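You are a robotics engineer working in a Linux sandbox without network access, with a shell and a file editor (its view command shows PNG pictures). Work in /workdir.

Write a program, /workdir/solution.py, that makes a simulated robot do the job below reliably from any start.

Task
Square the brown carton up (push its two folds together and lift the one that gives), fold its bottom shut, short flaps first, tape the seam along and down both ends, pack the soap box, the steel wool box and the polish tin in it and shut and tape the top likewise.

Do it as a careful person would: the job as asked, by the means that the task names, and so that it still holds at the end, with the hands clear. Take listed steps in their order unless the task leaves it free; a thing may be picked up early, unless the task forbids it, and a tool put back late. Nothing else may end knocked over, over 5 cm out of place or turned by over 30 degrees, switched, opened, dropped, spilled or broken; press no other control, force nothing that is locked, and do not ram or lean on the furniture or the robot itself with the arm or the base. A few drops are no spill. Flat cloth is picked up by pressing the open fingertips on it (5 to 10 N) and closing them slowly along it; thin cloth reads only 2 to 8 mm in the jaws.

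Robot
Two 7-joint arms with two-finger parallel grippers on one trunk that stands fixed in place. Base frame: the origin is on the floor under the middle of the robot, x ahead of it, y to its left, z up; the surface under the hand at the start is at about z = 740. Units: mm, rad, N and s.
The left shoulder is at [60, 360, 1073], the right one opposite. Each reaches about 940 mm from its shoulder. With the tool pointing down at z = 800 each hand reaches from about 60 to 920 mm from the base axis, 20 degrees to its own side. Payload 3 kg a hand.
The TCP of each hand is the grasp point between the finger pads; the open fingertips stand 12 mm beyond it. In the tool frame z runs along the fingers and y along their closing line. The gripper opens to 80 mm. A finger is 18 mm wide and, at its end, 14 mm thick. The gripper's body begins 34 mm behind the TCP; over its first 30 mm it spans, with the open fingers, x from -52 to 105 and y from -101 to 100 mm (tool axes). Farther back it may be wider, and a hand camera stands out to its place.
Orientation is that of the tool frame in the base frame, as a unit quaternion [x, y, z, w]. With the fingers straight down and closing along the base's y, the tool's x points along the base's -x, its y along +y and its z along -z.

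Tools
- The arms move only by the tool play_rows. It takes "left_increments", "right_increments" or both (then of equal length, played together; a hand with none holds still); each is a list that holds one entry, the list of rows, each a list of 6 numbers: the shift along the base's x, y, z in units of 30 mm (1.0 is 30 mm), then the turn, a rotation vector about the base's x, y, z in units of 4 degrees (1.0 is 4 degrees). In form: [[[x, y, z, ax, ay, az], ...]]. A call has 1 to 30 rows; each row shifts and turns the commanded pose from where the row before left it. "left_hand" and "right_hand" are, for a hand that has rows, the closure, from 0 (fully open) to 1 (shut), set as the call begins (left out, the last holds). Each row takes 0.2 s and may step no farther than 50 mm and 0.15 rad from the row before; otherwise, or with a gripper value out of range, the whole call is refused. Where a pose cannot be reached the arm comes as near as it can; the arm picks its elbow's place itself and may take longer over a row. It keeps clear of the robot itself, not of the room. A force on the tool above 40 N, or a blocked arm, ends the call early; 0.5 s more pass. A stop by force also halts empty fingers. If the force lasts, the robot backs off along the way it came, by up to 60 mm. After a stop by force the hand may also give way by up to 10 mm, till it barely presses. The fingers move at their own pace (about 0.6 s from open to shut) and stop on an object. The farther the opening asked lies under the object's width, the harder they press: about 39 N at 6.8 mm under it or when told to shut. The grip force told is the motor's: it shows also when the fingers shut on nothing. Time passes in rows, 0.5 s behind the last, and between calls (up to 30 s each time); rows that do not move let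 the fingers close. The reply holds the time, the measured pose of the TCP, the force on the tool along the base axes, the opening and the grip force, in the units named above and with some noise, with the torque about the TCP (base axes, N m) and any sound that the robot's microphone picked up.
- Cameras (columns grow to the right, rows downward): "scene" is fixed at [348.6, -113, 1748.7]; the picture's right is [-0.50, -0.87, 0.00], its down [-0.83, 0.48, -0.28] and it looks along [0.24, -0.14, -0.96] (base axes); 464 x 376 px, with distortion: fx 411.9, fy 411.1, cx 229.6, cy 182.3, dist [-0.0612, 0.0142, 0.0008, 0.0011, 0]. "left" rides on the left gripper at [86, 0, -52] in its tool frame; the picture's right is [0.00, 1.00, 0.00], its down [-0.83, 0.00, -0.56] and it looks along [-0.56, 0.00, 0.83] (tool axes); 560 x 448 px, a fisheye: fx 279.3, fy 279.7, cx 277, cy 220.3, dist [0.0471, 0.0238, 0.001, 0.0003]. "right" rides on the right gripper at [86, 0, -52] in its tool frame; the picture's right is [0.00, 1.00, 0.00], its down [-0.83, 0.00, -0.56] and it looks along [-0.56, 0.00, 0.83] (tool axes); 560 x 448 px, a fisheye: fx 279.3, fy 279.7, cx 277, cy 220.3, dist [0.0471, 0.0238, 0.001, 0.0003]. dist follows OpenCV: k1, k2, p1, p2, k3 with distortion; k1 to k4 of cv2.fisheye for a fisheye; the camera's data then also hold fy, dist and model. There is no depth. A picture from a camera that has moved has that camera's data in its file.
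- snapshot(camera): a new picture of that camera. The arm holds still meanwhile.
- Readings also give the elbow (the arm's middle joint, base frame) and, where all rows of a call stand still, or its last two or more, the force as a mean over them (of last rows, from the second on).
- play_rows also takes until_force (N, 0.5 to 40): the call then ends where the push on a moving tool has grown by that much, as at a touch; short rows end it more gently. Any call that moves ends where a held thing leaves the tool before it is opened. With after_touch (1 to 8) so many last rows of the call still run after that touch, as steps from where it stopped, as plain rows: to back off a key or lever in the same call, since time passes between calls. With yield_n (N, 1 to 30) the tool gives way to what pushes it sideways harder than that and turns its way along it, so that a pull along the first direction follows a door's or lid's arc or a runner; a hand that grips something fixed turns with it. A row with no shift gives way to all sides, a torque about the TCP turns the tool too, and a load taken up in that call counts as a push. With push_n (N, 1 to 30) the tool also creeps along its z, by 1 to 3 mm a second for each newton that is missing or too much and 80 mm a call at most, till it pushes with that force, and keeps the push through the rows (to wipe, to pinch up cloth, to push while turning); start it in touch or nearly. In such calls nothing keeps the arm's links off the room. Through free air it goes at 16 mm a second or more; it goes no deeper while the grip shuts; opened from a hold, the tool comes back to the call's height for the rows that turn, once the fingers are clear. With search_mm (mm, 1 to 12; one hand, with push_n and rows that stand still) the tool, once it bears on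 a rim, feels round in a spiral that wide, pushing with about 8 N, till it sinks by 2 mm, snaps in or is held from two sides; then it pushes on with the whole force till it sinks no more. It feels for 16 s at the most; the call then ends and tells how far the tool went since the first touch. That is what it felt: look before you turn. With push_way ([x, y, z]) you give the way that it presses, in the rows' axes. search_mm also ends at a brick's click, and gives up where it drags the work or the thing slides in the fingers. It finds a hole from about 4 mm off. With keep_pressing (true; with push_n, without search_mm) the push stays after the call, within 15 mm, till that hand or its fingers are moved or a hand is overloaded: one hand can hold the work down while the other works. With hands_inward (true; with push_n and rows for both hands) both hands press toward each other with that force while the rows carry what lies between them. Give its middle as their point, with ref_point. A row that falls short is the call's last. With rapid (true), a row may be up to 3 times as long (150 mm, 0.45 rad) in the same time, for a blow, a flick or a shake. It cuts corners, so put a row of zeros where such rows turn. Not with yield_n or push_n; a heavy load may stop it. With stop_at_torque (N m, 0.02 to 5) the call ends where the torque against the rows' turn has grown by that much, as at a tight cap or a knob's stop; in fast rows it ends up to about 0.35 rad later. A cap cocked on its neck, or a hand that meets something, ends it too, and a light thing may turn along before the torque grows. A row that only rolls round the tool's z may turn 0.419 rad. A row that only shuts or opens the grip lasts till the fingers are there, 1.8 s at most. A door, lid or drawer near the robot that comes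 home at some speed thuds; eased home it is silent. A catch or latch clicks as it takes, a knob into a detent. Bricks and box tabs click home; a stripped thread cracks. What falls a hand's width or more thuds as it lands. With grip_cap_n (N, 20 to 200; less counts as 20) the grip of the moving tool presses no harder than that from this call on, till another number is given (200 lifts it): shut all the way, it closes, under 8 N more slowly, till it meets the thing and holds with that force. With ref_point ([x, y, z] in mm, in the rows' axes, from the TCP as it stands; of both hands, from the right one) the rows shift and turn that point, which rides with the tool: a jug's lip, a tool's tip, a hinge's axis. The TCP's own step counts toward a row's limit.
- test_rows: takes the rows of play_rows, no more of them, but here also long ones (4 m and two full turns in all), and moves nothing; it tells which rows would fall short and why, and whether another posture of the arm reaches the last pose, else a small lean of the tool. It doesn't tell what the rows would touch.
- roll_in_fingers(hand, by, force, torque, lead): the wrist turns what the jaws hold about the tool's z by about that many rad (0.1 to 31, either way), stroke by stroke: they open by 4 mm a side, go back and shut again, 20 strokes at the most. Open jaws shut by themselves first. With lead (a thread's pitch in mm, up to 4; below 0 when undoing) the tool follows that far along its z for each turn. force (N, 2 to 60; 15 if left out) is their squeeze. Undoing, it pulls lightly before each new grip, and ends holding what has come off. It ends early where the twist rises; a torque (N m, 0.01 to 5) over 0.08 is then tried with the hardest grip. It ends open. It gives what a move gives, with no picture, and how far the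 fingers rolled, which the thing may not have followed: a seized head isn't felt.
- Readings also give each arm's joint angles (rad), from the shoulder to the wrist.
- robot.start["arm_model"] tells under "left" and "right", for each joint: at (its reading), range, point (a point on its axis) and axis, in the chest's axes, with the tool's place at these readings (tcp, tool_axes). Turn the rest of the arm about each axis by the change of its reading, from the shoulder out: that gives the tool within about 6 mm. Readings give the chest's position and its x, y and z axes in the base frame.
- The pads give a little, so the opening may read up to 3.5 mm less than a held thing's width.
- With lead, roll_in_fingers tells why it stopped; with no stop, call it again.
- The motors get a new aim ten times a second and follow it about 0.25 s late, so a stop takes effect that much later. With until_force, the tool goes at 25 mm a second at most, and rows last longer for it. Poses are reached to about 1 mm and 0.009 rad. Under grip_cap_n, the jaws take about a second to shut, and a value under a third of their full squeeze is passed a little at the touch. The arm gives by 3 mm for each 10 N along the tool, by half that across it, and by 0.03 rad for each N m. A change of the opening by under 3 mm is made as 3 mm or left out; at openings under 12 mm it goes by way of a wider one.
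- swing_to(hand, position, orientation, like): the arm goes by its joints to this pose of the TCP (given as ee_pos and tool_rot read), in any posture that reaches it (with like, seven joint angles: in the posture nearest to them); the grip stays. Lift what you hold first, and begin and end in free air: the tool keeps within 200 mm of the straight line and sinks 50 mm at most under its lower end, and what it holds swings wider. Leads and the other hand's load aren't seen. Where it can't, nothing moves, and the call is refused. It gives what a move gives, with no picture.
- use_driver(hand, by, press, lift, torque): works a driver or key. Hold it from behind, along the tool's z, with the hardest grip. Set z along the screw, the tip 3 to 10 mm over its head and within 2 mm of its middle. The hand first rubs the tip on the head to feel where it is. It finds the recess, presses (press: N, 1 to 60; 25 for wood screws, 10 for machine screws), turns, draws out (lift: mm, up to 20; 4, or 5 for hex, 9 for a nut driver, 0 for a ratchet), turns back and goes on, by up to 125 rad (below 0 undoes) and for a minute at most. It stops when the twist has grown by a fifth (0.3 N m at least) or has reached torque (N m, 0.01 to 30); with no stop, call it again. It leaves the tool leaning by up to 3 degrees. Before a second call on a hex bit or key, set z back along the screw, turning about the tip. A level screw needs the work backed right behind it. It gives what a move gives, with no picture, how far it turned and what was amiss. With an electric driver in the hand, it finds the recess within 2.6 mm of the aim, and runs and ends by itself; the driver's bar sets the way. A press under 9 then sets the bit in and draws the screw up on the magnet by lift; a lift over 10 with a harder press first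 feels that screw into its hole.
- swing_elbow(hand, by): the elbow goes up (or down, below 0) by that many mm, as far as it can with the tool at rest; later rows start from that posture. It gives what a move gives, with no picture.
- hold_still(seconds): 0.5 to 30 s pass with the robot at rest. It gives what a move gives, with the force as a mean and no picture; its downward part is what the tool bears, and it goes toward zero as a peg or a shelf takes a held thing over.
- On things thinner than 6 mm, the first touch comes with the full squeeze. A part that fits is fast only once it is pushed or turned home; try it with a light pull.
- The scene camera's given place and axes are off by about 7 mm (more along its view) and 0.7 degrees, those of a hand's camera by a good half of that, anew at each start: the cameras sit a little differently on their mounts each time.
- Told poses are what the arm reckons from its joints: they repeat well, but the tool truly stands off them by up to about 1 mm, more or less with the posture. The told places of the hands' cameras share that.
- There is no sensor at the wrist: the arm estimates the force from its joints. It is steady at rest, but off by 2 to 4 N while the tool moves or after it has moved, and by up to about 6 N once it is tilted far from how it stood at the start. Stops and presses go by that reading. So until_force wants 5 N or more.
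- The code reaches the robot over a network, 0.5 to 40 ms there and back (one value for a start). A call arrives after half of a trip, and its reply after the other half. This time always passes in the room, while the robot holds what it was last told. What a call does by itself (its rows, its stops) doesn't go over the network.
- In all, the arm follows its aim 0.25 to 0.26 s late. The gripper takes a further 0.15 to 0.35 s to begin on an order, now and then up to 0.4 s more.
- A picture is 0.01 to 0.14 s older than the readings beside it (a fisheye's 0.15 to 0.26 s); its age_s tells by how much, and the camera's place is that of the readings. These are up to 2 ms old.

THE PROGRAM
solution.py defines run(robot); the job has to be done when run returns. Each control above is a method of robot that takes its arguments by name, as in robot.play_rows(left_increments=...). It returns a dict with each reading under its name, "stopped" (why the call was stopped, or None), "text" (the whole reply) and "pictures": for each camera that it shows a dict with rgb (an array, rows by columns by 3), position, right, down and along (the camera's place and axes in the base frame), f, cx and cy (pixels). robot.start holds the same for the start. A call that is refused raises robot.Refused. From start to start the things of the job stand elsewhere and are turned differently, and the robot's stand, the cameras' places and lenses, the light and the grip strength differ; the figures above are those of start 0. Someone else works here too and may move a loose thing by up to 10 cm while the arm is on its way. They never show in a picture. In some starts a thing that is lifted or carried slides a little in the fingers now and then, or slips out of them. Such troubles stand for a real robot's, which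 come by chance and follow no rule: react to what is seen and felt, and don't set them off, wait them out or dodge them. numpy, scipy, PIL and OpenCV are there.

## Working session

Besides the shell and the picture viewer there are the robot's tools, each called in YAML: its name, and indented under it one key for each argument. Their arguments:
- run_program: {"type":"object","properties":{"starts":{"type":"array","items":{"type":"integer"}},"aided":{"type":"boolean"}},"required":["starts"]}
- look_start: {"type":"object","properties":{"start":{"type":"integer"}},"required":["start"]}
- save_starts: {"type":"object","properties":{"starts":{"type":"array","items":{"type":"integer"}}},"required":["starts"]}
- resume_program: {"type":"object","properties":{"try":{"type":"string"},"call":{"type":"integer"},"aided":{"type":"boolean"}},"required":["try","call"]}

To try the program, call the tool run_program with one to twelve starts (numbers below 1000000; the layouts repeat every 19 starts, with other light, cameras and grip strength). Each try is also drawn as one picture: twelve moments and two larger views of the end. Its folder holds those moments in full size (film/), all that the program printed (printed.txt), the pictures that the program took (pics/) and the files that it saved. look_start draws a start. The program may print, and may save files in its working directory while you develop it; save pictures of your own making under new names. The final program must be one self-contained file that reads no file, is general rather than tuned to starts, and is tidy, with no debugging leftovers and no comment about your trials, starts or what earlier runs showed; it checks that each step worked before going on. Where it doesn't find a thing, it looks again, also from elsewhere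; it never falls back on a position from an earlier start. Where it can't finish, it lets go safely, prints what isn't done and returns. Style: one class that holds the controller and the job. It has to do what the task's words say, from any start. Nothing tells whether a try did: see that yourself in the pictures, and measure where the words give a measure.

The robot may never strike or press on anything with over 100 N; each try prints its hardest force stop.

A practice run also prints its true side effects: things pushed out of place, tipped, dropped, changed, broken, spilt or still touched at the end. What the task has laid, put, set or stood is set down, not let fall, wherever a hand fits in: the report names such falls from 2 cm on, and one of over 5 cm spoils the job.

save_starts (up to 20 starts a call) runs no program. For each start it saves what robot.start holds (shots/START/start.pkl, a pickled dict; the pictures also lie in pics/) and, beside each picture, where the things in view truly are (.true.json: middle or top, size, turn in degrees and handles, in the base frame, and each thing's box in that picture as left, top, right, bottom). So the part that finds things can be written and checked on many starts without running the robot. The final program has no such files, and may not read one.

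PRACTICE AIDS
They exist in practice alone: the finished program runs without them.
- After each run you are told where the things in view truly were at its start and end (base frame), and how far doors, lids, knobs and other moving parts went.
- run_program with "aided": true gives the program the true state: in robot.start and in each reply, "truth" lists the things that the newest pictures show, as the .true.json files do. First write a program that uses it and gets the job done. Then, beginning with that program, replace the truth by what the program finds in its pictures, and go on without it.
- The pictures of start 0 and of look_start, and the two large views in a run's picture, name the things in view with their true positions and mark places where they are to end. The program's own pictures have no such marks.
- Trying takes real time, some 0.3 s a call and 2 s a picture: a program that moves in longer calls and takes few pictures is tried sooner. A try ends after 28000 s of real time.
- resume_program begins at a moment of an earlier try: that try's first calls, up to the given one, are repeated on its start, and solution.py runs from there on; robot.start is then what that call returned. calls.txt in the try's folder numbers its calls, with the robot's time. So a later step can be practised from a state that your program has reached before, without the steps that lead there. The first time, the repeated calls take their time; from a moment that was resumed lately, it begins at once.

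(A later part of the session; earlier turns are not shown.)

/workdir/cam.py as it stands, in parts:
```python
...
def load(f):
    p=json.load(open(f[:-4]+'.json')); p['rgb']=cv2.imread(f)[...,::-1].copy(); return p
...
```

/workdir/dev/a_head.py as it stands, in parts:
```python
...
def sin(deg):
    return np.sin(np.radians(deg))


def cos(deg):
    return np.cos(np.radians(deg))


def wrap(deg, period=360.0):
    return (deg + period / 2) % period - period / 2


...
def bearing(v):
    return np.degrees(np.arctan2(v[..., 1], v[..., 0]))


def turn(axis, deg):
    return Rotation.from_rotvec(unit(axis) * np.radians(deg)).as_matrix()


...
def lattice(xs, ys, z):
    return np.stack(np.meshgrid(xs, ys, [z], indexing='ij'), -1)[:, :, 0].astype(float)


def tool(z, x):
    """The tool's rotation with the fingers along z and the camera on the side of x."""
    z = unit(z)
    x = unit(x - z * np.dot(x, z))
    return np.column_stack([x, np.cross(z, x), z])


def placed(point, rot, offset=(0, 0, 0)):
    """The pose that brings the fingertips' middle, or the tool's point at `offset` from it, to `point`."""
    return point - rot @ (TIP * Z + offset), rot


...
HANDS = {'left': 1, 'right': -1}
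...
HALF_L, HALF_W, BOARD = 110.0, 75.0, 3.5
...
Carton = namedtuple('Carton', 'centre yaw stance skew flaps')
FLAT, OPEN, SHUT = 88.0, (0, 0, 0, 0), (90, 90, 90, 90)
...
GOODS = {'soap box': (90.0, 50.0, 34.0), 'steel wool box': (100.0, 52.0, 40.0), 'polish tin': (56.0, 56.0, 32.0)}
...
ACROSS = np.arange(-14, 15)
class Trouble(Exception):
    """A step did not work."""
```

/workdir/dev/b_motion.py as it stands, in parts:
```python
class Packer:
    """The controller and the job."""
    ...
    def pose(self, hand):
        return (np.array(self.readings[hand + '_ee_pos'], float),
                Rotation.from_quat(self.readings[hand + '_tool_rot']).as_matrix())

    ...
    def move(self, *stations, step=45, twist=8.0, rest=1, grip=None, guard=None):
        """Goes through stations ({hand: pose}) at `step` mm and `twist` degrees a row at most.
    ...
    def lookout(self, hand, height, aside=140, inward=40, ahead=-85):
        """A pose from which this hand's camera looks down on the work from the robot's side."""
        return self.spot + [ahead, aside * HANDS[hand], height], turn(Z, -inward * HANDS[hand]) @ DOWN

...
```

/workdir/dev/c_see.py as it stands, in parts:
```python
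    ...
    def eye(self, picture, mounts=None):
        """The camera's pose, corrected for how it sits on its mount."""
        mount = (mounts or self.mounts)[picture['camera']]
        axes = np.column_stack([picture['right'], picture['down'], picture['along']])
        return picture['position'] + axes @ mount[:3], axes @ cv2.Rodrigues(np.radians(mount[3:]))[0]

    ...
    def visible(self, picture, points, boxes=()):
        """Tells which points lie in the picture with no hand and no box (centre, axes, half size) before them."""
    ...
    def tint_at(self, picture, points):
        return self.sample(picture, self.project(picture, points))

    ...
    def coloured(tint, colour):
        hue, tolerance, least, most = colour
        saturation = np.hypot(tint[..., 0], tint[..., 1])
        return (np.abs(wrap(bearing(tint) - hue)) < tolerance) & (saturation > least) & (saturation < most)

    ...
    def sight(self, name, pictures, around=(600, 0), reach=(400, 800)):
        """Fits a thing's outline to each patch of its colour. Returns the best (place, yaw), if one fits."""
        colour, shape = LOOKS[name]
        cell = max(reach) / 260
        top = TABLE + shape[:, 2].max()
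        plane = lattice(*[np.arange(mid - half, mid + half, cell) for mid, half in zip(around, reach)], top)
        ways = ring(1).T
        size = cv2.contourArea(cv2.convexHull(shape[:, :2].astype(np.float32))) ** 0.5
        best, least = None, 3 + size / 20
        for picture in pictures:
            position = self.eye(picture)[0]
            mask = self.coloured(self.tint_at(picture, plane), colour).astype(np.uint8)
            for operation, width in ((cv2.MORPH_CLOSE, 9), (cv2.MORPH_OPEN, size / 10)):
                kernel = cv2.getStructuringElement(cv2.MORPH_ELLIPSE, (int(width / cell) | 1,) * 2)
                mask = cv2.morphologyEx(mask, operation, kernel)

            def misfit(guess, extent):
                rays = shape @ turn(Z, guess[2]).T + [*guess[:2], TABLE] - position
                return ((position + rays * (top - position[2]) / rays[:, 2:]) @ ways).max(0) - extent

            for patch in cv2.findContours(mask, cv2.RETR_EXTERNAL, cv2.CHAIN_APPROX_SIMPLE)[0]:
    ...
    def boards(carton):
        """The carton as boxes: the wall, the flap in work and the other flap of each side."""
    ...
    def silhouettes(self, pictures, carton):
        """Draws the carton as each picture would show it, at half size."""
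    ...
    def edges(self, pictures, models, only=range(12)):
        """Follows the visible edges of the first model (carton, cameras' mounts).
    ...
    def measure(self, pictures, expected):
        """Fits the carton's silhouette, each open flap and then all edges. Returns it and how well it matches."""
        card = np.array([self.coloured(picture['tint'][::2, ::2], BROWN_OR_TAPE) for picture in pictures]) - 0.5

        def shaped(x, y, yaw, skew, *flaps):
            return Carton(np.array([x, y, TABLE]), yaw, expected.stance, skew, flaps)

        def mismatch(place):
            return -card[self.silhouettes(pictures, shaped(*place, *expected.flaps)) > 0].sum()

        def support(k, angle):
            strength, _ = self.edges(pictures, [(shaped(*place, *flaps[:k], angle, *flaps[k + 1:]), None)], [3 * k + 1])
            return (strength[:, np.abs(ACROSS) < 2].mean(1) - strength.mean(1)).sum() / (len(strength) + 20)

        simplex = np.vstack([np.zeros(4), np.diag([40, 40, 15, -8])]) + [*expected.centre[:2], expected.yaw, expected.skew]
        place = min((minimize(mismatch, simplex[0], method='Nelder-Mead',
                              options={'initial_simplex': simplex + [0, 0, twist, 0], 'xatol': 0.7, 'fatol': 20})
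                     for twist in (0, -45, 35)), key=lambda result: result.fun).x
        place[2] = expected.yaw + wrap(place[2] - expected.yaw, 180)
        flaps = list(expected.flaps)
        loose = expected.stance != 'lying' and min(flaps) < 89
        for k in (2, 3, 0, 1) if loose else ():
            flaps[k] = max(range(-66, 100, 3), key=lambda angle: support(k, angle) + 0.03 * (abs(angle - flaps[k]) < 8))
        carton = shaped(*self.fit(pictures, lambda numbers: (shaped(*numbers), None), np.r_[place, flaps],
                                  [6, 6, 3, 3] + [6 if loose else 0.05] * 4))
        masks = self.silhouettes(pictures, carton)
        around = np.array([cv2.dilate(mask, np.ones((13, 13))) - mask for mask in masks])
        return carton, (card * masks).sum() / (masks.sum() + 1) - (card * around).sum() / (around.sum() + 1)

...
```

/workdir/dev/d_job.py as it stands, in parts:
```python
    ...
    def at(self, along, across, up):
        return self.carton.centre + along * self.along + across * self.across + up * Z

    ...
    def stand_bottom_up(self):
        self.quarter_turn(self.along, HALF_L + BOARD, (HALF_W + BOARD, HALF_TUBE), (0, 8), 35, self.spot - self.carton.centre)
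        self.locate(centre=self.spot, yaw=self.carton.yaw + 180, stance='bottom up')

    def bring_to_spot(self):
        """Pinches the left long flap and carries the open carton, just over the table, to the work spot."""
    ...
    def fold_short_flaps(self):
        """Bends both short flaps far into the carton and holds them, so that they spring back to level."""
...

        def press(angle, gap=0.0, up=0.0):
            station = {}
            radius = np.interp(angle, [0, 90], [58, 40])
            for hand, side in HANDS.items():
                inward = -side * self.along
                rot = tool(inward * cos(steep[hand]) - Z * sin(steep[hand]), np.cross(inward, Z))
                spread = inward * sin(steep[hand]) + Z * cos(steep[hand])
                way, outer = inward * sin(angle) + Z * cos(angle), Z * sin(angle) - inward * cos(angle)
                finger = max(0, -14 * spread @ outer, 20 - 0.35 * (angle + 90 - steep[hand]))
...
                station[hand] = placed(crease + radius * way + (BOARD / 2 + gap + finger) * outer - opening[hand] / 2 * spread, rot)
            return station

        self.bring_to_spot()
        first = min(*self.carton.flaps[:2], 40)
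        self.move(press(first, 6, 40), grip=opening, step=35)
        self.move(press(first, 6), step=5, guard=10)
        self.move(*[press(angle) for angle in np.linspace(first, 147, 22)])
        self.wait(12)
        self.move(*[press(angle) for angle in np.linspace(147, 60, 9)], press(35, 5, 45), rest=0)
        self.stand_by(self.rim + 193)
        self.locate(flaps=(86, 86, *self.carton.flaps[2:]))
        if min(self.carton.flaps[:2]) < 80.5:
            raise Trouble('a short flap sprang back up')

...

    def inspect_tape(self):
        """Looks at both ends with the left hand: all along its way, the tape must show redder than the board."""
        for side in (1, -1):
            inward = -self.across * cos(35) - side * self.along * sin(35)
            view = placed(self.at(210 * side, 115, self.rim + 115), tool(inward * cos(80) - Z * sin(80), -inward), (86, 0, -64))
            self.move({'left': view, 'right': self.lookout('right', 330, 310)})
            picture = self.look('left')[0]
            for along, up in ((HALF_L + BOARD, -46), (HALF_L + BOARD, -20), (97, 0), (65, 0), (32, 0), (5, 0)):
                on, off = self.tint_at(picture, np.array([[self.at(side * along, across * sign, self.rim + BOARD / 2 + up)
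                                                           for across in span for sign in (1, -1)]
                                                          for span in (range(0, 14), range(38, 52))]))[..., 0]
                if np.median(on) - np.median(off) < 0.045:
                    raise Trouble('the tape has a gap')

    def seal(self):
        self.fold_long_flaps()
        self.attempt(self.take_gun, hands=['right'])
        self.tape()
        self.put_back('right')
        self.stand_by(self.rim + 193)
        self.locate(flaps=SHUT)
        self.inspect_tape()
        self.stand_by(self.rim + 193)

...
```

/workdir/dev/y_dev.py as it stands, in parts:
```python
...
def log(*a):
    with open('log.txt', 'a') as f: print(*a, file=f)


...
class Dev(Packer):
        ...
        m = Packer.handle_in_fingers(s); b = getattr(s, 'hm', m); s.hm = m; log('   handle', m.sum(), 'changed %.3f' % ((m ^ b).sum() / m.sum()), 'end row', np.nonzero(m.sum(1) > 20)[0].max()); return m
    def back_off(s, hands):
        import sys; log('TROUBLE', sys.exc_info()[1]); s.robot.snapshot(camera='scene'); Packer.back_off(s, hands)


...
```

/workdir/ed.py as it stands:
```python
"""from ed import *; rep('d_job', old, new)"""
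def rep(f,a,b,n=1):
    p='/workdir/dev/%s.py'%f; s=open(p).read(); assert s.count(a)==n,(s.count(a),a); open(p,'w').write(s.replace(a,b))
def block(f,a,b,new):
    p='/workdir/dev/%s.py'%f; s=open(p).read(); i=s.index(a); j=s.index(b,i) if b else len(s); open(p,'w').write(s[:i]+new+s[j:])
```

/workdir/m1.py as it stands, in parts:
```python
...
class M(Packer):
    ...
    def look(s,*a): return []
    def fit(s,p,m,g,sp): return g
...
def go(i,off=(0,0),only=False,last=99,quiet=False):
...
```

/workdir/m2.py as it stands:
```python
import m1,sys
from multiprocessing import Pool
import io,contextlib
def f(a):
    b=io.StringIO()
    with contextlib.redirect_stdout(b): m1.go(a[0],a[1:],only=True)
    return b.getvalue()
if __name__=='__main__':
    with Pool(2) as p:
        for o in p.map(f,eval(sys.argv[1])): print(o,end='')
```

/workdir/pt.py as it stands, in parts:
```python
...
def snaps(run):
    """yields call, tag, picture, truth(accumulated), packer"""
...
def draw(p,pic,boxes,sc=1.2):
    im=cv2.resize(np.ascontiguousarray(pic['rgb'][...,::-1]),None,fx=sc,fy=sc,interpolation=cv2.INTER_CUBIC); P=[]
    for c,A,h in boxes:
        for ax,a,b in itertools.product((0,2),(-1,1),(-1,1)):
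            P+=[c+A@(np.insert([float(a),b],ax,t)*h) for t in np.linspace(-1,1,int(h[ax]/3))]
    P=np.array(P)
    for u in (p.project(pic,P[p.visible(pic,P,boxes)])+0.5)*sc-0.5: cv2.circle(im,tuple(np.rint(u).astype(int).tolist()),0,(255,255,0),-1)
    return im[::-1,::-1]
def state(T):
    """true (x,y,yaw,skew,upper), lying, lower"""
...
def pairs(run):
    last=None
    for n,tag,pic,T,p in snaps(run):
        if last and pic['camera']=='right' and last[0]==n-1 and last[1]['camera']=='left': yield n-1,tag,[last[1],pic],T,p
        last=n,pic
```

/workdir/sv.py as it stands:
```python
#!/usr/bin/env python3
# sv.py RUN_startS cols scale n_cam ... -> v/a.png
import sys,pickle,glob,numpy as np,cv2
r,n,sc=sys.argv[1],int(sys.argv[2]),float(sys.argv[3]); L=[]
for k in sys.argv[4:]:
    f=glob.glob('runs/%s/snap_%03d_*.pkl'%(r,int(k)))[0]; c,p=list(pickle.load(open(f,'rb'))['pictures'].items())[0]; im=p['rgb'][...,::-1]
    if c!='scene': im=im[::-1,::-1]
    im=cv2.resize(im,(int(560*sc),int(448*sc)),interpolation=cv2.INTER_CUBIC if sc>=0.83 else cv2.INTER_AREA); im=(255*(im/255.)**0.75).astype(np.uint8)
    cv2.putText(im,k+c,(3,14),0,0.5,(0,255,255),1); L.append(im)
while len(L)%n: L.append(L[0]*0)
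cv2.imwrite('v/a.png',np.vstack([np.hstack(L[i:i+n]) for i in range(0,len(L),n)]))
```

View /workdir/v/a.png

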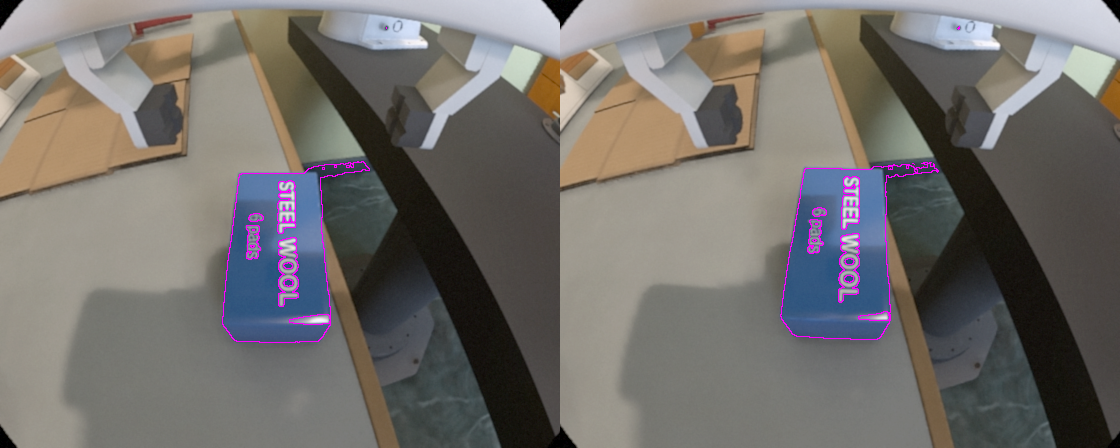

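```bash
cd /workdir && cat > t10.py <<'E'
from pt import *
for run in ('035_start3','035_start7','035_start11','035_start18'):
    for n,tag,pic,T,p in snaps(run):
        t=T.get('steel wool box')
        if pic['camera']=='left' and t and np.linalg.norm(p.pose('left')[0]-t['centre'])<160:
            P=np.array(t['centre'])+lattice(np.arange(-46,47,3),np.arange(-22,23,3),20)@turn(Z,t['yaw']).T
            v=p.tint_at(pic,P).reshape(-1,3); s=np.hypot(v[:,0],v[:,1])
            print(run,n,'sat',np.percentile(s,[5,15,30,50,90]).round(2).tolist(),'hue',np.percentile(bearing(v),[5,50,95]).round(),'br',np.percentile(v[:,2],[2,50,98]).round(2).tolist())
            if run=='035_start3' and n==36:
                v=pic['tint'][::-1,::-1][163:172,325:365].reshape(-1,3); print('  skirting',np.percentile(np.hypot(v[:,0],v[:,1]),[5,50,95]).round(2).tolist(),np.percentile(bearing(v),[5,50,95]).round(),np.percentile(v[:,2],[2,50,98]).round(2).tolist())
E
python3 t10.py
```

```text
035_start3 36 sat [0.17, 0.29, 0.49, 0.58, 0.79] hue [111. 129. 138.] br [-0.47, -0.0, 0.64]
  skirting [0.3, 0.31, 0.33] [128. 133. 136.] [-0.87, -0.73, -0.55]
035_start3 41 sat [0.19, 0.29, 0.51, 0.59, 0.79] hue [114. 129. 139.] br [-0.48, -0.01, 0.57]
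035_start3 53 sat [0.18, 0.29, 0.49, 0.58, 0.79] hue [114. 129. 138.] br [-0.48, 0.01, 0.59]
035_start7 44 sat [0.09, 0.21, 0.45, 0.52, 0.77] hue [112. 130. 140.] br [-0.61, -0.39, 0.27]
035_start7 54 sat [0.17, 0.32, 0.63, 0.73, 0.8] hue [118. 137. 140.] br [-0.83, -0.61, 0.12]
035_start11 11 sat [0.0, 0.0, 0.0, 0.0, 0.69] hue [  0.   0. 135.] br [-0.44, 0.0, 0.39]
035_start11 23 sat [0.07, 0.22, 0.69, 0.74, 0.82] hue [111. 137. 141.] br [-0.54, -0.38, 0.43]
035_start11 33 sat [0.16, 0.33, 0.65, 0.75, 0.81] hue [120. 136. 140.] br [-0.9, -0.68, 0.01]
035_start18 23 sat [0.02, 0.14, 0.47, 0.7, 0.81] hue [-63. 137. 140.] br [-0.86, -0.17, 0.48]
035_start18 33 sat [0.11, 0.24, 0.48, 0.76, 0.84] hue [118. 138. 141.] br [-1.06, -0.5, 0.09]
```

```bash
cd /workdir && python3 - <<'E'
from ed import *
rep('c_see',"""        for picture in pictures:
            position = self.eye(picture)[0]
            mask = self.coloured(self.tint_at(picture, plane), colour).astype(np.uint8)
""","""        for picture, paler in itertools.product(pictures, (1, 0.72)):
            position = self.eye(picture)[0]
            mask = self.coloured(self.tint_at(picture, plane) * paler, colour).astype(np.uint8)
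""")
rep('d_job',"""        opening, steep = {'left': 54, 'right': 80}, {'left': 90, 'right': 76}
""","""        opening, steep = dict.fromkeys(HANDS, 80), dict.fromkeys(HANDS, 76)
        if self.carton.stance == 'upright':
            opening['left'], steep['left'] = 54, 90  # so the hand takes less room behind the low carton
""")
E
cat > t11.py <<'E'
"""t11.py run call  -> flap support curves"""
from pt import *
run,call=sys.argv[1],int(sys.argv[2]); S=pickle.load(open('runs/%s/states.pkl'%run,'rb')); last=S[max(k for k in S if S[k][0]<call)][1]
for n,tag,pics,T,p in pairs(run):
    if n!=call: continue
    p.mounts=last['mounts']; s,lying,lower=state(T); print(np.array(s))
    k0=Carton(np.r_[s[:2],740],s[2],'upright' if lower else 'bottom up',s[3],s[4:])
    for k in range(4):
        o=[]
        for a in range(-66,100,3):
            f=list(s[4:]); f[k]=a; st,_=p.edges(pics,[(k0._replace(flaps=f),None)],[3*k+1]); o.append(((st[:,np.abs(ACROSS)<2].mean(1)-st.mean(1)).sum()/(len(st)+20),a,len(st)))
        print(k,[(round(float(v),2),a,n) for v,a,n in sorted(o)[::-1][:7]])
    cv2.imwrite('v/a.png',np.hstack([draw(p,q,p.boards(k0),1.2) for q in pics]))
E
ls runs/035_start18/snap_12*; python3 t11.py 035_start18 122
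```

```text
runs/035_start18/snap_122_left.pkl
runs/035_start18/snap_123_right.pkl
runs/035_start18/snap_124_scene.pkl
[507.5   8.5  12.1   2.   70.8  98.2   1.5   0. ]
0 [(0.35, 72, 57), (0.33, 69, 59), (0.18, 75, 57), (0.13, 96, 51), (0.13, 99, 50), (0.12, 93, 51), (0.11, 66, 61)]
1 [(0.28, 96, 42), (0.25, 99, 41), (0.21, 93, 41), (0.17, 90, 41), (0.16, 54, 55), (0.15, 87, 41), (0.14, 60, 47)]
2 [(0.35, 0, 80), (0.33, 3, 81), (0.13, -3, 80), (0.11, 99, 69), (0.1, 96, 78), (0.09, 6, 82), (0.08, -66, 102)]
3 [(0.42, 0, 78), (0.23, 3, 79), (0.2, -3, 78), (0.08, 96, 70), (0.06, -60, 90), (0.06, -63, 90), (0.05, 99, 51)]
```

View /workdir/v/a.png

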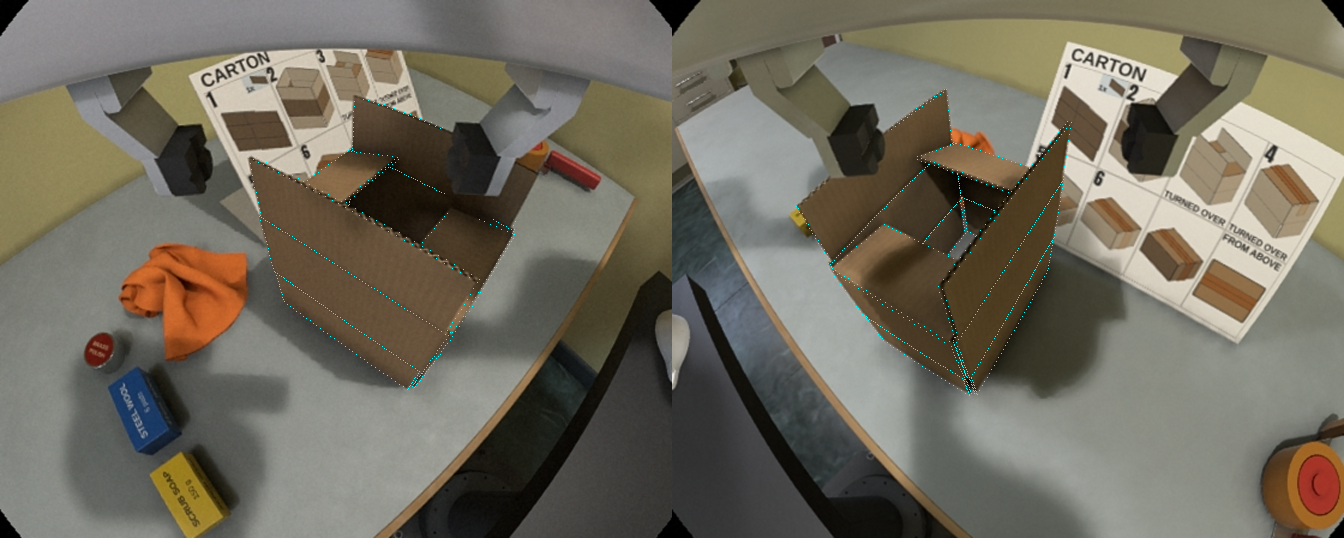

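```bash
cd /workdir && python3 - <<'E'
from ed import *
block('c_see',"        def support(k, angle):","        masks = self.silhouettes(pictures, carton)","""        def support(k, angle):
            strength, _ = self.edges(pictures, [(shaped(*numbers[:4 + k], angle, *numbers[5 + k:]), None)], [3 * k + 1])
            on_edges = strength[:, np.abs(ACROSS) < 2].mean(1) - strength.mean(1)
            return on_edges.sum() / (len(strength) + 20) + 0.03 * (abs(angle - expected.flaps[k]) < 8)

        simplex = np.vstack([np.zeros(4), np.diag([40, 40, 15, -8])]) + [*expected.centre[:2], expected.yaw, expected.skew]
        place = min((minimize(mismatch, simplex[0], method='Nelder-Mead',
                              options={'initial_simplex': simplex + [0, 0, twist, 0], 'xatol': 0.7, 'fatol': 20})
                     for twist in (0, -45, 35)), key=lambda result: result.fun).x
        place[2] = expected.yaw + wrap(place[2] - expected.yaw, 180)
        numbers = np.r_[place, expected.flaps]
        loose = (2, 3, 0, 1) if expected.stance != 'lying' and min(expected.flaps) < 89 else ()
        for _ in range(2):
            for k in loose:
                numbers[4 + k] = max(range(-66, 106, 3), key=lambda angle: support(k, angle))
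            numbers = self.fit(pictures, lambda tried: (shaped(*tried), None), numbers, [6, 6, 3, 3] + [6 if loose else 0.05] * 4)
        carton = shaped(*numbers)
""")
E
cat > t12.py <<'E'
"""sight errors over recorded close looks"""
from pt import *
for run in sorted(glob.glob('runs/0[3-9]*')):
    run=run[5:]
    if run[:3] not in sys.argv[1:]: continue
    o=[]
    for n,tag,pic,T,p in snaps(run):
        for name in GOODS:
            t=T.get(name)
            if pic['camera']=='left' and t and tag in('put_aside','pack') and np.linalg.norm((p.pose('left')[0]-t['centre'])[:2])<30:
                f=p.sight(name,[pic],t['centre'],(300,300)); e=f and p.pose('left')[1].T@(f[0]-t['centre'])
                o.append('%s %.0f,%.0f,%.0f'%(name[:2],e[0],e[1],wrap(f[1]-t['yaw'],180)*(name[0]=='s')) if f else name[:2]+'@%d NONE'%n)
    print(run,' | '.join(o))
E
python3 t12.py 034 035; python3 m2.py "[(18,0,0),(3,0,0)]"; ./rs 035 7 99
```

```text
034_start11 so 7,-1,-1 | so 6,-1,-1 | st 8,1,1 | st 6,0,1 | po 5,0,-0 | po 4,-0,0
034_start18 so 10,4,-2 | so 5,3,-1 | st 11,4,1 | st 6,3,1 | po 6,3,0 | po 4,3,-0
034_start3 so 3,-1,0 | so 3,-1,0 | st 2,-2,-2 | st 4,-1,-0 | po 2,-1,-0 | po 2,-1,0
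034_start7 so -1,1,-1 | so 0,1,-0 | so -2,1,0 | st -1,1,-0 | st -3,1,0 | po -4,1,0 | po -3,1,-0
035_start11 so 7,-1,-1 | so 5,1,-1 | st 8,0,1 | st 5,0,1 | po 5,0,-0 | po 3,0,0
035_start18 so 9,4,-2 | so 6,3,-1 | st 10,4,-1 | st 7,4,0 | po 6,4,0 | po 5,3,0
035_start3 so 3,-1,-0 | so 3,-1,0 | so 3,-1,0 | st 2,-2,-1 | st 2,-1,-1 | st 3,-1,-1
035_start7 so -1,2,-0 | so -1,1,-1 | so -2,1,1 | so -2,2,-0 | st -0,2,-0 | st -3,1,0 | po -4,1,0 | po -4,1,-0
== 18 [498.  10. 740.] (0, 0) t 668 calls 286
! 3 put_aside      t  48 L 0.11 j4 R 0.59 j4 err 0/0 arms  254 l7/wrist    ymin -503 elbow z  59 lbar   dq 0.67l obs 164 cloth/lbar
! 7 fold_short_f   t 176 L 0.64 j4 R 0.34 j4 err 0/0 arms   55 bar/bar     ymin -533 elbow z 159 lbar   dq 0.22l obs   1 leaf/lbar
! 8 seal           t 229 L 0.40 j4 R 0.10 j4 err 1/0 arms   29 block/roll  ymin -659 bar   z  -3 rroll  dq 0.53l obs  46 leaf/rroll
! 15 seal          t 560 L 0.28 j4 R 0.11 j4 err 0/0 arms   29 block/roll  ymin -659 bar   z  -3 rroll  dq 0.31l obs  25 leaf/rroll
== 3 [498.  10. 740.] (0, 0) t 665 calls 286
! 3 put_aside      t  48 L 0.29 j4 R 0.59 j4 err 0/0 arms  260 fore/bar    ymin -503 elbow z  59 lbar   dq 0.72l obs  -3 cloth/lbar
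! 8 seal           t 227 L 0.40 j4 R 0.10 j4 err 1/0 arms   29 block/roll  ymin -609 bar   z  -3 rroll  dq 0.53l obs  52 wall/rbar
! 15 seal          t 557 L 0.28 j4 R 0.11 j4 err 0/0 arms   29 block/roll  ymin -609 bar   z  -3 rroll  dq 0.31l obs  47 leaf/rroll
```

```bash
cd /workdir && python3 - <<'E'
from ed import *
block('d_job',"        opening, steep = dict.fromkeys","        self.bring_to_spot()\n        first = min(*self.carton.flaps[:2]","""        opening, lean = dict.fromkeys(HANDS, 80), dict.fromkeys(HANDS, 14)
        if self.carton.stance == 'upright':
            opening['left'], lean['left'] = 54, 0  # so the hand takes less room behind the low carton

        def press(angle, gap=0.0, up=0.0):
            station = {}
            radius = np.interp(angle, [0, 90], [58, 40])
            for hand, side in HANDS.items():
                inward, tilt = -side * self.along, np.interp(angle, [0, 40], [0, lean[hand]])
                rot = tool(inward * sin(tilt) - Z * cos(tilt), np.cross(inward, Z))
                spread = inward * cos(tilt) + Z * sin(tilt)
                way, outer = inward * sin(angle) + Z * cos(angle), Z * sin(angle) - inward * cos(angle)
                finger = max(0, -14 * spread @ outer, 20 - 0.35 * (angle + tilt))
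                crease = self.at(side * (HALF_L + BOARD / 2), 0, self.rim - BOARD + up)
                station[hand] = placed(crease + radius * way + (BOARD / 2 + gap + finger) * outer - opening[hand] / 2 * spread, rot)
            return station

""")
E
python3 -c "
import m1; m1.go(18)" | grep short; ./rs 035 7 99
```

```text
! 7 fold_short_f   t 176 L 0.64 j4 R 0.44 j4 err 0/0 arms   55 bar/bar     ymin -533 elbow z 159 lbar   dq 0.18l obs   1 leaf/lbar
  14 fold_short_f  t 529 L 0.48 j4 R 0.39 j4 err 0/0 arms   25 bar/bar     ymin -483 upper z  84 rbar   dq 0.16r obs  13 leaf/lbar
```

resume_program:
  try: "035_start18"
  call: 99
  aided: true

```text
start 18: the program ran to its end; ended at 461 s after 136 calls; force stops 0; side effects: none; picture: runs/036_start18/film.png
truly, at the start (base frame, mm): brown carton middle [421.0, -221.0, 742.0], turned -76.0 degrees; soap box middle [525.0, 120.0, 757.0], turned -98.0 degrees; brown carton inside top [378.0, -232.0, 818.0], turned -76.0 degrees; steel wool box middle [493.0, -12.0, 760.0], turned -25.0 degrees; polish tin middle [337.0, 95.0, 756.0], turned 177.0 degrees; brown carton back wall middle [457.0, -367.0, 751.0], turned to 178.0 degrees (shut 90.0, open 0.0); brown carton left wall middle [413.0, -187.0, 748.0], turned to 2.0 degrees (shut 90.0, open 0.0); brown carton front top flap middle [507.0, -200.0, 742.0], turned to 0.0 degrees (shut 90.0, open 0.0); brown carton back top flap middle [543.0, -346.0, 751.0], turned to 0.0 degrees (shut 90.0, open 0.0); brown carton left top flap middle [495.0, -167.0, 748.0], turned to 0.0 degrees (shut 90.0, open 0.0); brown carton front bottom flap middle [335.0, -242.0, 742.0], turned to 0.0 degrees (shut 90.0, open 0.0); brown carton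 back bottom flap middle [370.0, -388.0, 751.0], turned to 0.0 degrees (shut 90.0, open 0.0); brown carton left bottom flap middle [330.0, -207.0, 748.0], turned to 0.0 degrees (shut 90.0, open 0.0); orange cloth middle [713.0, 230.0, 766.0], its own corners [[787.0, 193.0, 743.0], [703.0, 278.0, 743.0], [615.0, 285.0, 743.0], [712.0, 106.0, 743.0]], 28% lying open; red tape gun middle [524.0, -536.0, 769.0], turned 10.0 degrees; carton leaflet middle [780.0, -136.0, 873.0], turned -85.0 degrees
truly, at the end (base frame, mm): brown carton middle [495.0, 85.0, 866.0], turned -167.0 degrees; soap box middle [449.0, 355.0, 757.0], turned 1.0 degrees; brown carton inside top [512.0, 10.0, 911.0], turned -167.0 degrees; steel wool box middle [573.0, 354.0, 760.0], turned 0.0 degrees; polish tin middle [689.0, 376.0, 756.0], turned -142.0 degrees; brown carton front bottom flap middle [504.0, 47.0, 917.0], turned to 90.3 degrees (shut 90.0, open 0.0); brown carton right bottom flap middle [440.0, -7.0, 913.0], turned to 90.0 degrees (shut 90.0, open 0.0); brown carton back bottom flap middle [519.0, -28.0, 917.0], turned to 90.2 degrees (shut 90.0, open 0.0); brown carton right wall middle [403.0, -16.0, 866.0], turned to 89.3 degrees (shut 90.0, open 0.0); brown carton back wall middle [528.0, -66.0, 866.0], turned to 90.7 degrees (shut 90.0, open 0.0); brown carton left bottom flap middle [583.0, 26.0, 913.0], turned to 90.0 degrees (shut 90.0, open 0.0); brown carton left wall middle [621.0, 34.0, 866.0], turned to 89.3 degrees (shut 90.0, open 0.0); brown carton front top flap middle [495.0, 84.0, 778.0], turned to 0.9 degrees (shut 90.0, open 0.0); brown carton right top flap middle [403.0, -15.0, 782.0], turned to -0.0 degrees (shut 90.0, open 0.0); brown carton back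 top flap middle [528.0, -65.0, 778.0], turned to 0.5 degrees (shut 90.0, open 0.0); brown carton left top flap middle [620.0, 34.0, 782.0], turned to 0.2 degrees (shut 90.0, open 0.0)
truly, parts that move: brown carton back wall turns from 90 (shut) to 0 (open) degrees: 178 at the start, 45 to 178 on the way, 90.7 at the end; brown carton left wall turns from 90 (shut) to 0 (open) degrees: 2 at the start, 2 to 135 on the way, 89.3 at the end; brown carton front top flap turns from 90 (shut) to 0 (open) degrees: 0 at the start, -0.3 to 0.9 on the way, 0.9 at the end; brown carton back top flap turns from 90 (shut) to 0 (open) degrees: 0 at the start, 0 to 1.9 on the way, 0.5 at the end; brown carton left top flap turns from 90 (shut) to 0 (open) degrees: 0 at the start, 0 to 0.2 on the way, 0.2 at the end; brown carton front bottom flap turns from 90 (shut) to 0 (open) degrees: 0 at the start, -1.9 to 90.3 on the way, 90.3 at the end; brown carton back bottom flap turns from 90 (shut) to 0 (open) degrees: 0 at the start, 0 to 90.3 on the way, 90.2 at the end; brown carton left bottom flap turns from 90 (shut) to 0 (open) degrees: 0 at the start, 0 to 144.6 on the way, 90 at the end
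```

```bash
cd /workdir; ./lg 036 18 | cut -c1-170
```

```text
== step 7 fold_short_flaps [] after call 99 t=184
@100 L-1,2,1 w40 R-1,2,0 w80 [435,8,866] y-88 t90 B0,0,0,0 T0,0,0,0 W89
@102 [437,8,866]
@103 [434,8,881] t92 B0,-1,0,0
@104 [495,87,881] y-168 W87
@105 [496,85,866] t90 B0,0,0,0
 measured bottom up [509.7 9.5] y12.5 s2.8 [-0. 0. 1. 0.] m0.81 err [0.7 -0. ] 2.7
@115 R6,3,2 w80 [493,85,866] B0,0,144,141 W90
@116 B0,0,144,142
@118 B0,0,87,86 W89
 measured bottom up [510.7 9.8] y12.5 s0.3 [88. 86. 1. 0.] m0.86 err [1.2 -0.2] 0.1
== step 8 seal [] after call 123 t=238
@125 L-1,-6,11 w80 R-2,6,10 w80 [494,85,866] y-167 B90,90,90,90
@127 L-2,3,-1 w80 R-2,3,8 w80 [494,82,866] B90,50,90,90 T1,0,0,0
@128 [494,83,866] B90,81,90,90
@129 L-6,-1,16 w80 B90,90,90,90
@130 R-1,0,0 w80
 found tape roll [560.2 -519.8] 15 err [0.1 2.2] 0
 found gun handle [443.3 -567.7] 11 err [3.5 -0.1] 0.6
 handle 43780 changed 0.000 end row 367
@138 R-1,1,-6 w22
 handle 45991 changed 0.086 end row 394
 note: heard: rip
 note: heard: rip, rip
@149 L-3,0,0 w80
@150 L-7,-1,17 w80
@151 R1,1,3 w22 j4:0.18 [495,83,866]
 note: heard: rip, rip, rip, rip, rip
@152 R-1,1,-2 w22 j4:0.10
@153 L-4,-1,17 w80 R-5,0,-5 w22 j4:0.12 [496,83,866]
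 note: heard: rip
@154 R-4,1,-4 w22 j4:0.13
 note: heard: rip
@155 R-6,0,-5 w22 j4:0.18
 note: heard: snap
@156 R1,2,-6 w22 j4:0.10
@158 L-2,0,-1 w80 [495,84,866]
@165 T0,0,0,0
 measured bottom up [512.9 9.1] y12.8 s0.5 [90. 90. 90. 90.] m0.89 err [1.4 0.6] 0.5
TROUBLE the tape has a gap
 measured bottom up [512.8 9. ] y12.8 s0.6 [90. 90. 90. 90.] m0.89 err [1.3 0.5] 0.5
@182 L-6,0,13 w80 R-2,-2,12 w80
@184 L-2,1,1 w80
@186 L-4,2,14 w80 [495,83,866]
@187 R0,1,-2 w80
 found tape roll [559.1 -518.9] 15 err [0.3 2.5] 0
 found gun handle [443.2 -569.6] 12 err [3.9 -0.5] 1.2
 handle 42748 changed 0.100 end row 360
@195 R-1,1,-5 w22 T1,0,0,0
@197 [496,83,866]
 handle 44632 changed 0.080 end row 385
 note: heard: rip
 note: heard: rip
@206 L-4,-1,-1 w80
 note: heard: snap, rip
@207 L-5,1,18 w80
@208 R0,2,-1 w22 j4:0.18
 note: heard: rip, rip, rip, rip, rip
@209 R1,2,-4 w22 j4:0.10
@210 R-7,-1,-2 w22 j4:0.12 [496,84,866]
 note: heard: rip
@211 R-6,0,-2 w22 j4:0.13
 note: heard: rip
@212 R-8,-2,-6 w22 j4:0.19
 note: heard: snap
@213 R1,1,-6 w22 j4:0.10
@215 L-4,-2,-1 w80 [495,85,866]
 measured bottom up [513. 9.6] y13 s0.6 [90. 90. 90. 90.] m0.89 err [1.5 0.1] 0.7
TROUBLE the tape has a gap
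FAILED the tape has a gap
```

```bash
cd /workdir && ls runs/036_start18/ | grep snap_1[67] | tr '\n' ' '; ./sv.py 036_start18 2 1.2 $(ls runs/036_start18/ | grep -E 'snap_(16|17[0-3]).*(left|right)' | cut -c6-8 | head -4)
```

```text
snap_168_left.pkl snap_169_right.pkl snap_171_left.pkl snap_172_scene.pkl snap_179_left.pkl 
```

View /workdir/v/a.png

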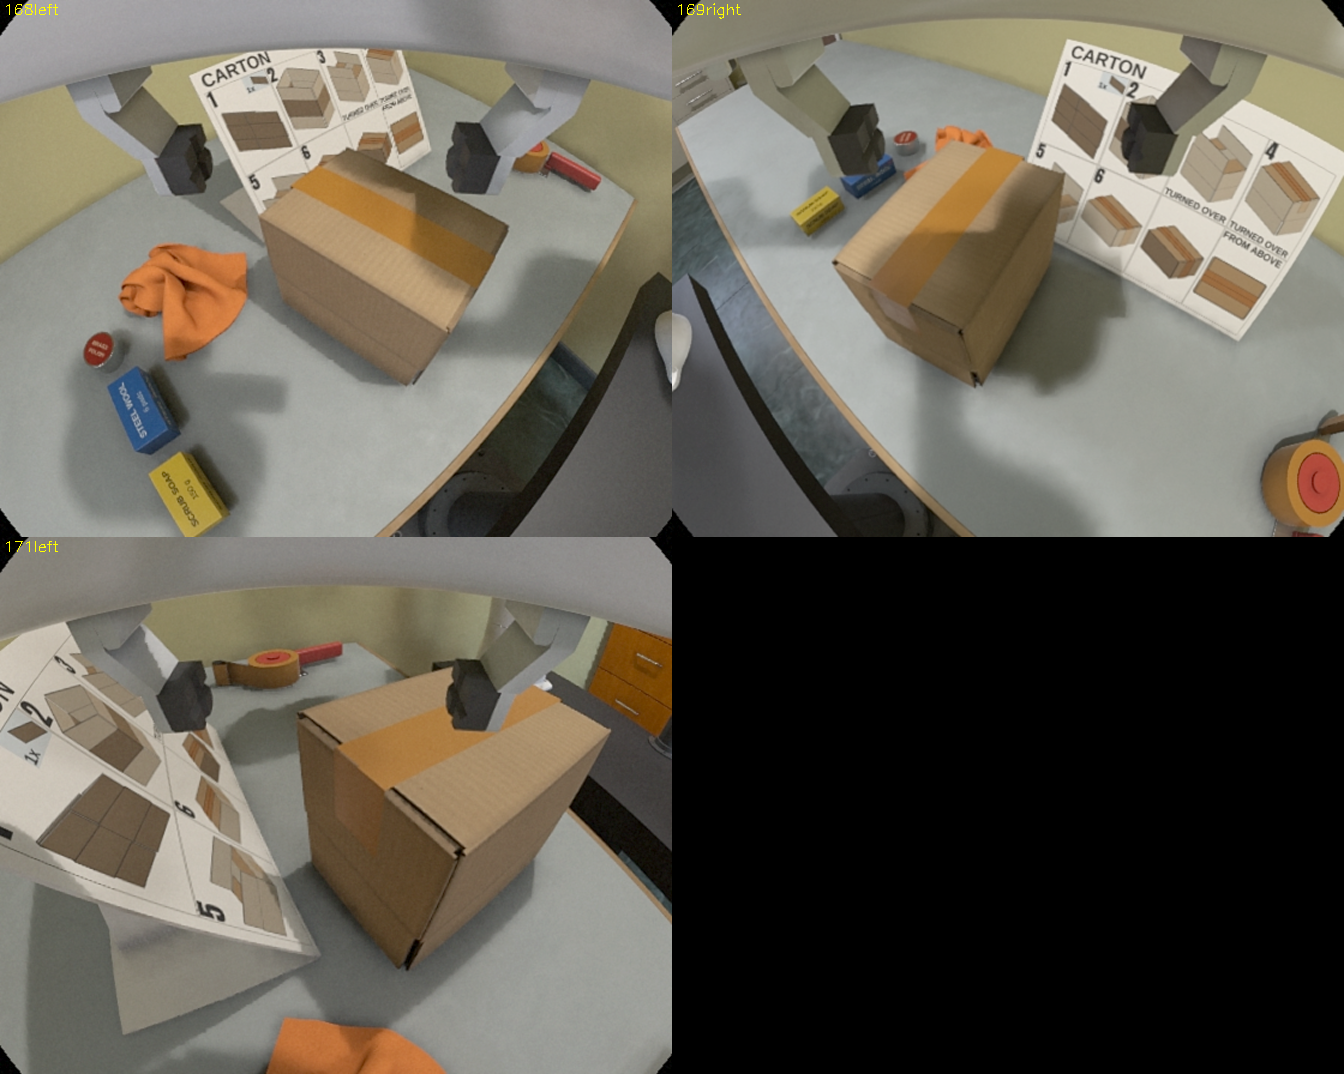

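```bash
cd /workdir && cat > t13.py <<'E'
"""tape contrasts: t13.py run [maxcall]"""
from pt import *
run=sys.argv[1]; S=pickle.load(open('runs/%s/states.pkl'%run,'rb')); mounts=S[max(S)][1]['mounts']
for n,tag,pic,T,p in snaps(run):
    if tag!='seal' or pic['camera']=='scene' or n>int((sys.argv+[999])[2]): continue
    s,_,lower=state(T); p.mounts=mounts; p.carton=Carton(np.r_[s[:2],740],s[2],'upright' if lower else 'bottom up',s[3],SHUT); o=[]
    if np.linalg.norm(pic['position'][:2]-p.carton.centre[:2])>400: continue
    for along,up in ((114.5,-46),(114.5,-20),(97,1),(65,1),(32,1),(0,1),(-32,1),(-65,1),(-97,1),(-114.5,-20),(-114.5,-46)):
        P=np.array([[p.at(along,a*sg,p.rim+BOARD/2+up) for a in span for sg in (1,-1)] for span in (range(0,14),range(38,52))])
        on,off=np.median(p.tint_at(pic,P),1); o.append('%d/%d/%d'%tuple(100*(on-off)) if p.visible(pic,P,p.boards(p.carton)).all() else '-')
    print(n,pic['camera'][0],*o)
E
python3 t13.py 036_start18 175
```

```text
141 r - - - - - - - - - - -
168 l - - 22/-61/-18 22/-57/-12 22/-55/-14 23/-56/-28 20/-48/-21 18/-47/-35 17/-41/-38 1/0/8 -
169 r - - 22/-60/-19 22/-58/-12 22/-58/-17 22/-58/-29 21/-44/-13 17/-31/-28 15/-19/-27 -4/19/21 -3/15/16
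171 l 9/-2/8 8/-1/11 18/-38/-19 18/-38/-20 - - - - - - -
```

```bash
cd /workdir && python3 - <<'E'
from ed import *
block('d_job',"    def inspect_tape(self):","    def seal(self):","""    def tape_contrast(self, picture, along, up):
        \"\"\"How much the tape's track differs there from the board on both its sides; 0 if it is hidden.\"\"\"
        bands = np.array([[self.at(along, middle + across, self.rim + BOARD / 2 + up) for across in range(-8, 9)]
                          for middle in (0, -42, 42)])
        track, *sides = np.median(self.tint_at(picture, bands), 1)
        return np.linalg.norm(sides - track, axis=1).min() * self.visible(picture, bands, self.boards(self.carton)).all()

    def inspect_tape(self):
        \"\"\"Looks at the seam and at both ends: the tape must show all along its way.\"\"\"
        pictures = self.look()
        for side in (1, -1):
            inward = -self.across * cos(35) - side * self.along * sin(35)
            view = placed(self.at(210 * side, 115, self.rim + 115), tool(inward * cos(80) - Z * sin(80), -inward), (86, 0, -64))
            self.move({'left': view, 'right': self.lookout('right', 330, 310)})
            pictures += self.look('left')
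        for side, (along, up) in itertools.product((1, -1), ((114, -46), (114, -20), (97, 1), (65, 1), (32, 1), (5, 1))):
            if max(self.tape_contrast(picture, side * along, up) for picture in pictures) < 0.04:
                raise Trouble('the tape has a gap')

""")
rep('y_dev',"    def back_off(s, hands):","""    def tape_contrast(s, p, a, u):
        v = Packer.tape_contrast(s, p, a, u); s.tc[a, u] = max(v, s.tc.get((a, u), 0)); return v
    def inspect_tape(s):
        s.tc = {}
        try: Packer.inspect_tape(s)
        finally: log('   contrast', *['%.0f' % (100 * v) for v in s.tc.values()])
    def back_off(s, hands):""")
E
./rs - 0 99; ./sv.py 036_start18 2 0.8 137 141; python3 rol.py 036 18 2>&1 | tail -3; cat rol.py
```

```text
import pickle,numpy as np,sys
from scipy.spatial.transform import Rotation as Rot
np.set_printoptions(precision=1,suppress=True,linewidth=200)
rec=pickle.load(open('runs/%s_start%s/rec.pkl'%(sys.argv[1],sys.argv[2]),'rb')); T=pickle.load(open("runs/025_start9/states.pkl","rb"))[11][2]
for n,tag,name,k,o in rec:
    T.update({t['name']:t for t in o.get('truth') or []})
    if tag=='tape' and name=='play_rows' and (len(sys.argv)<4 or int(sys.argv[3])<=n<=int(sys.argv[4])):
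        c=T['brown carton']; y=np.radians((c['yaw']+90)%180-90); a=np.array([np.cos(y),np.sin(y),0]); F=np.array([a,np.cross([0,0,1],a),[0,0,1]])
        P=np.mean([T['brown carton'+w]['centre'] for w in('',' back wall',' left wall',' right wall')],0); P[2]+=52.25
        R=Rot.from_quat(o['right_tool_rot']).as_matrix(); p=o['right_ee_pos']+R@[-179.5,-33.5,1]
        print(n,F@(p-P),'a%.1f'%np.degrees(np.arctan2(R[2,0],-R[:,0]@a)),'F',F@o['right_force'],'M%.2f'%(F[1]@o['right_moment']),o['right_width'],P,[l[7:] for l in o['text'].split('\n') if l.startswith('heard')] or '')
```

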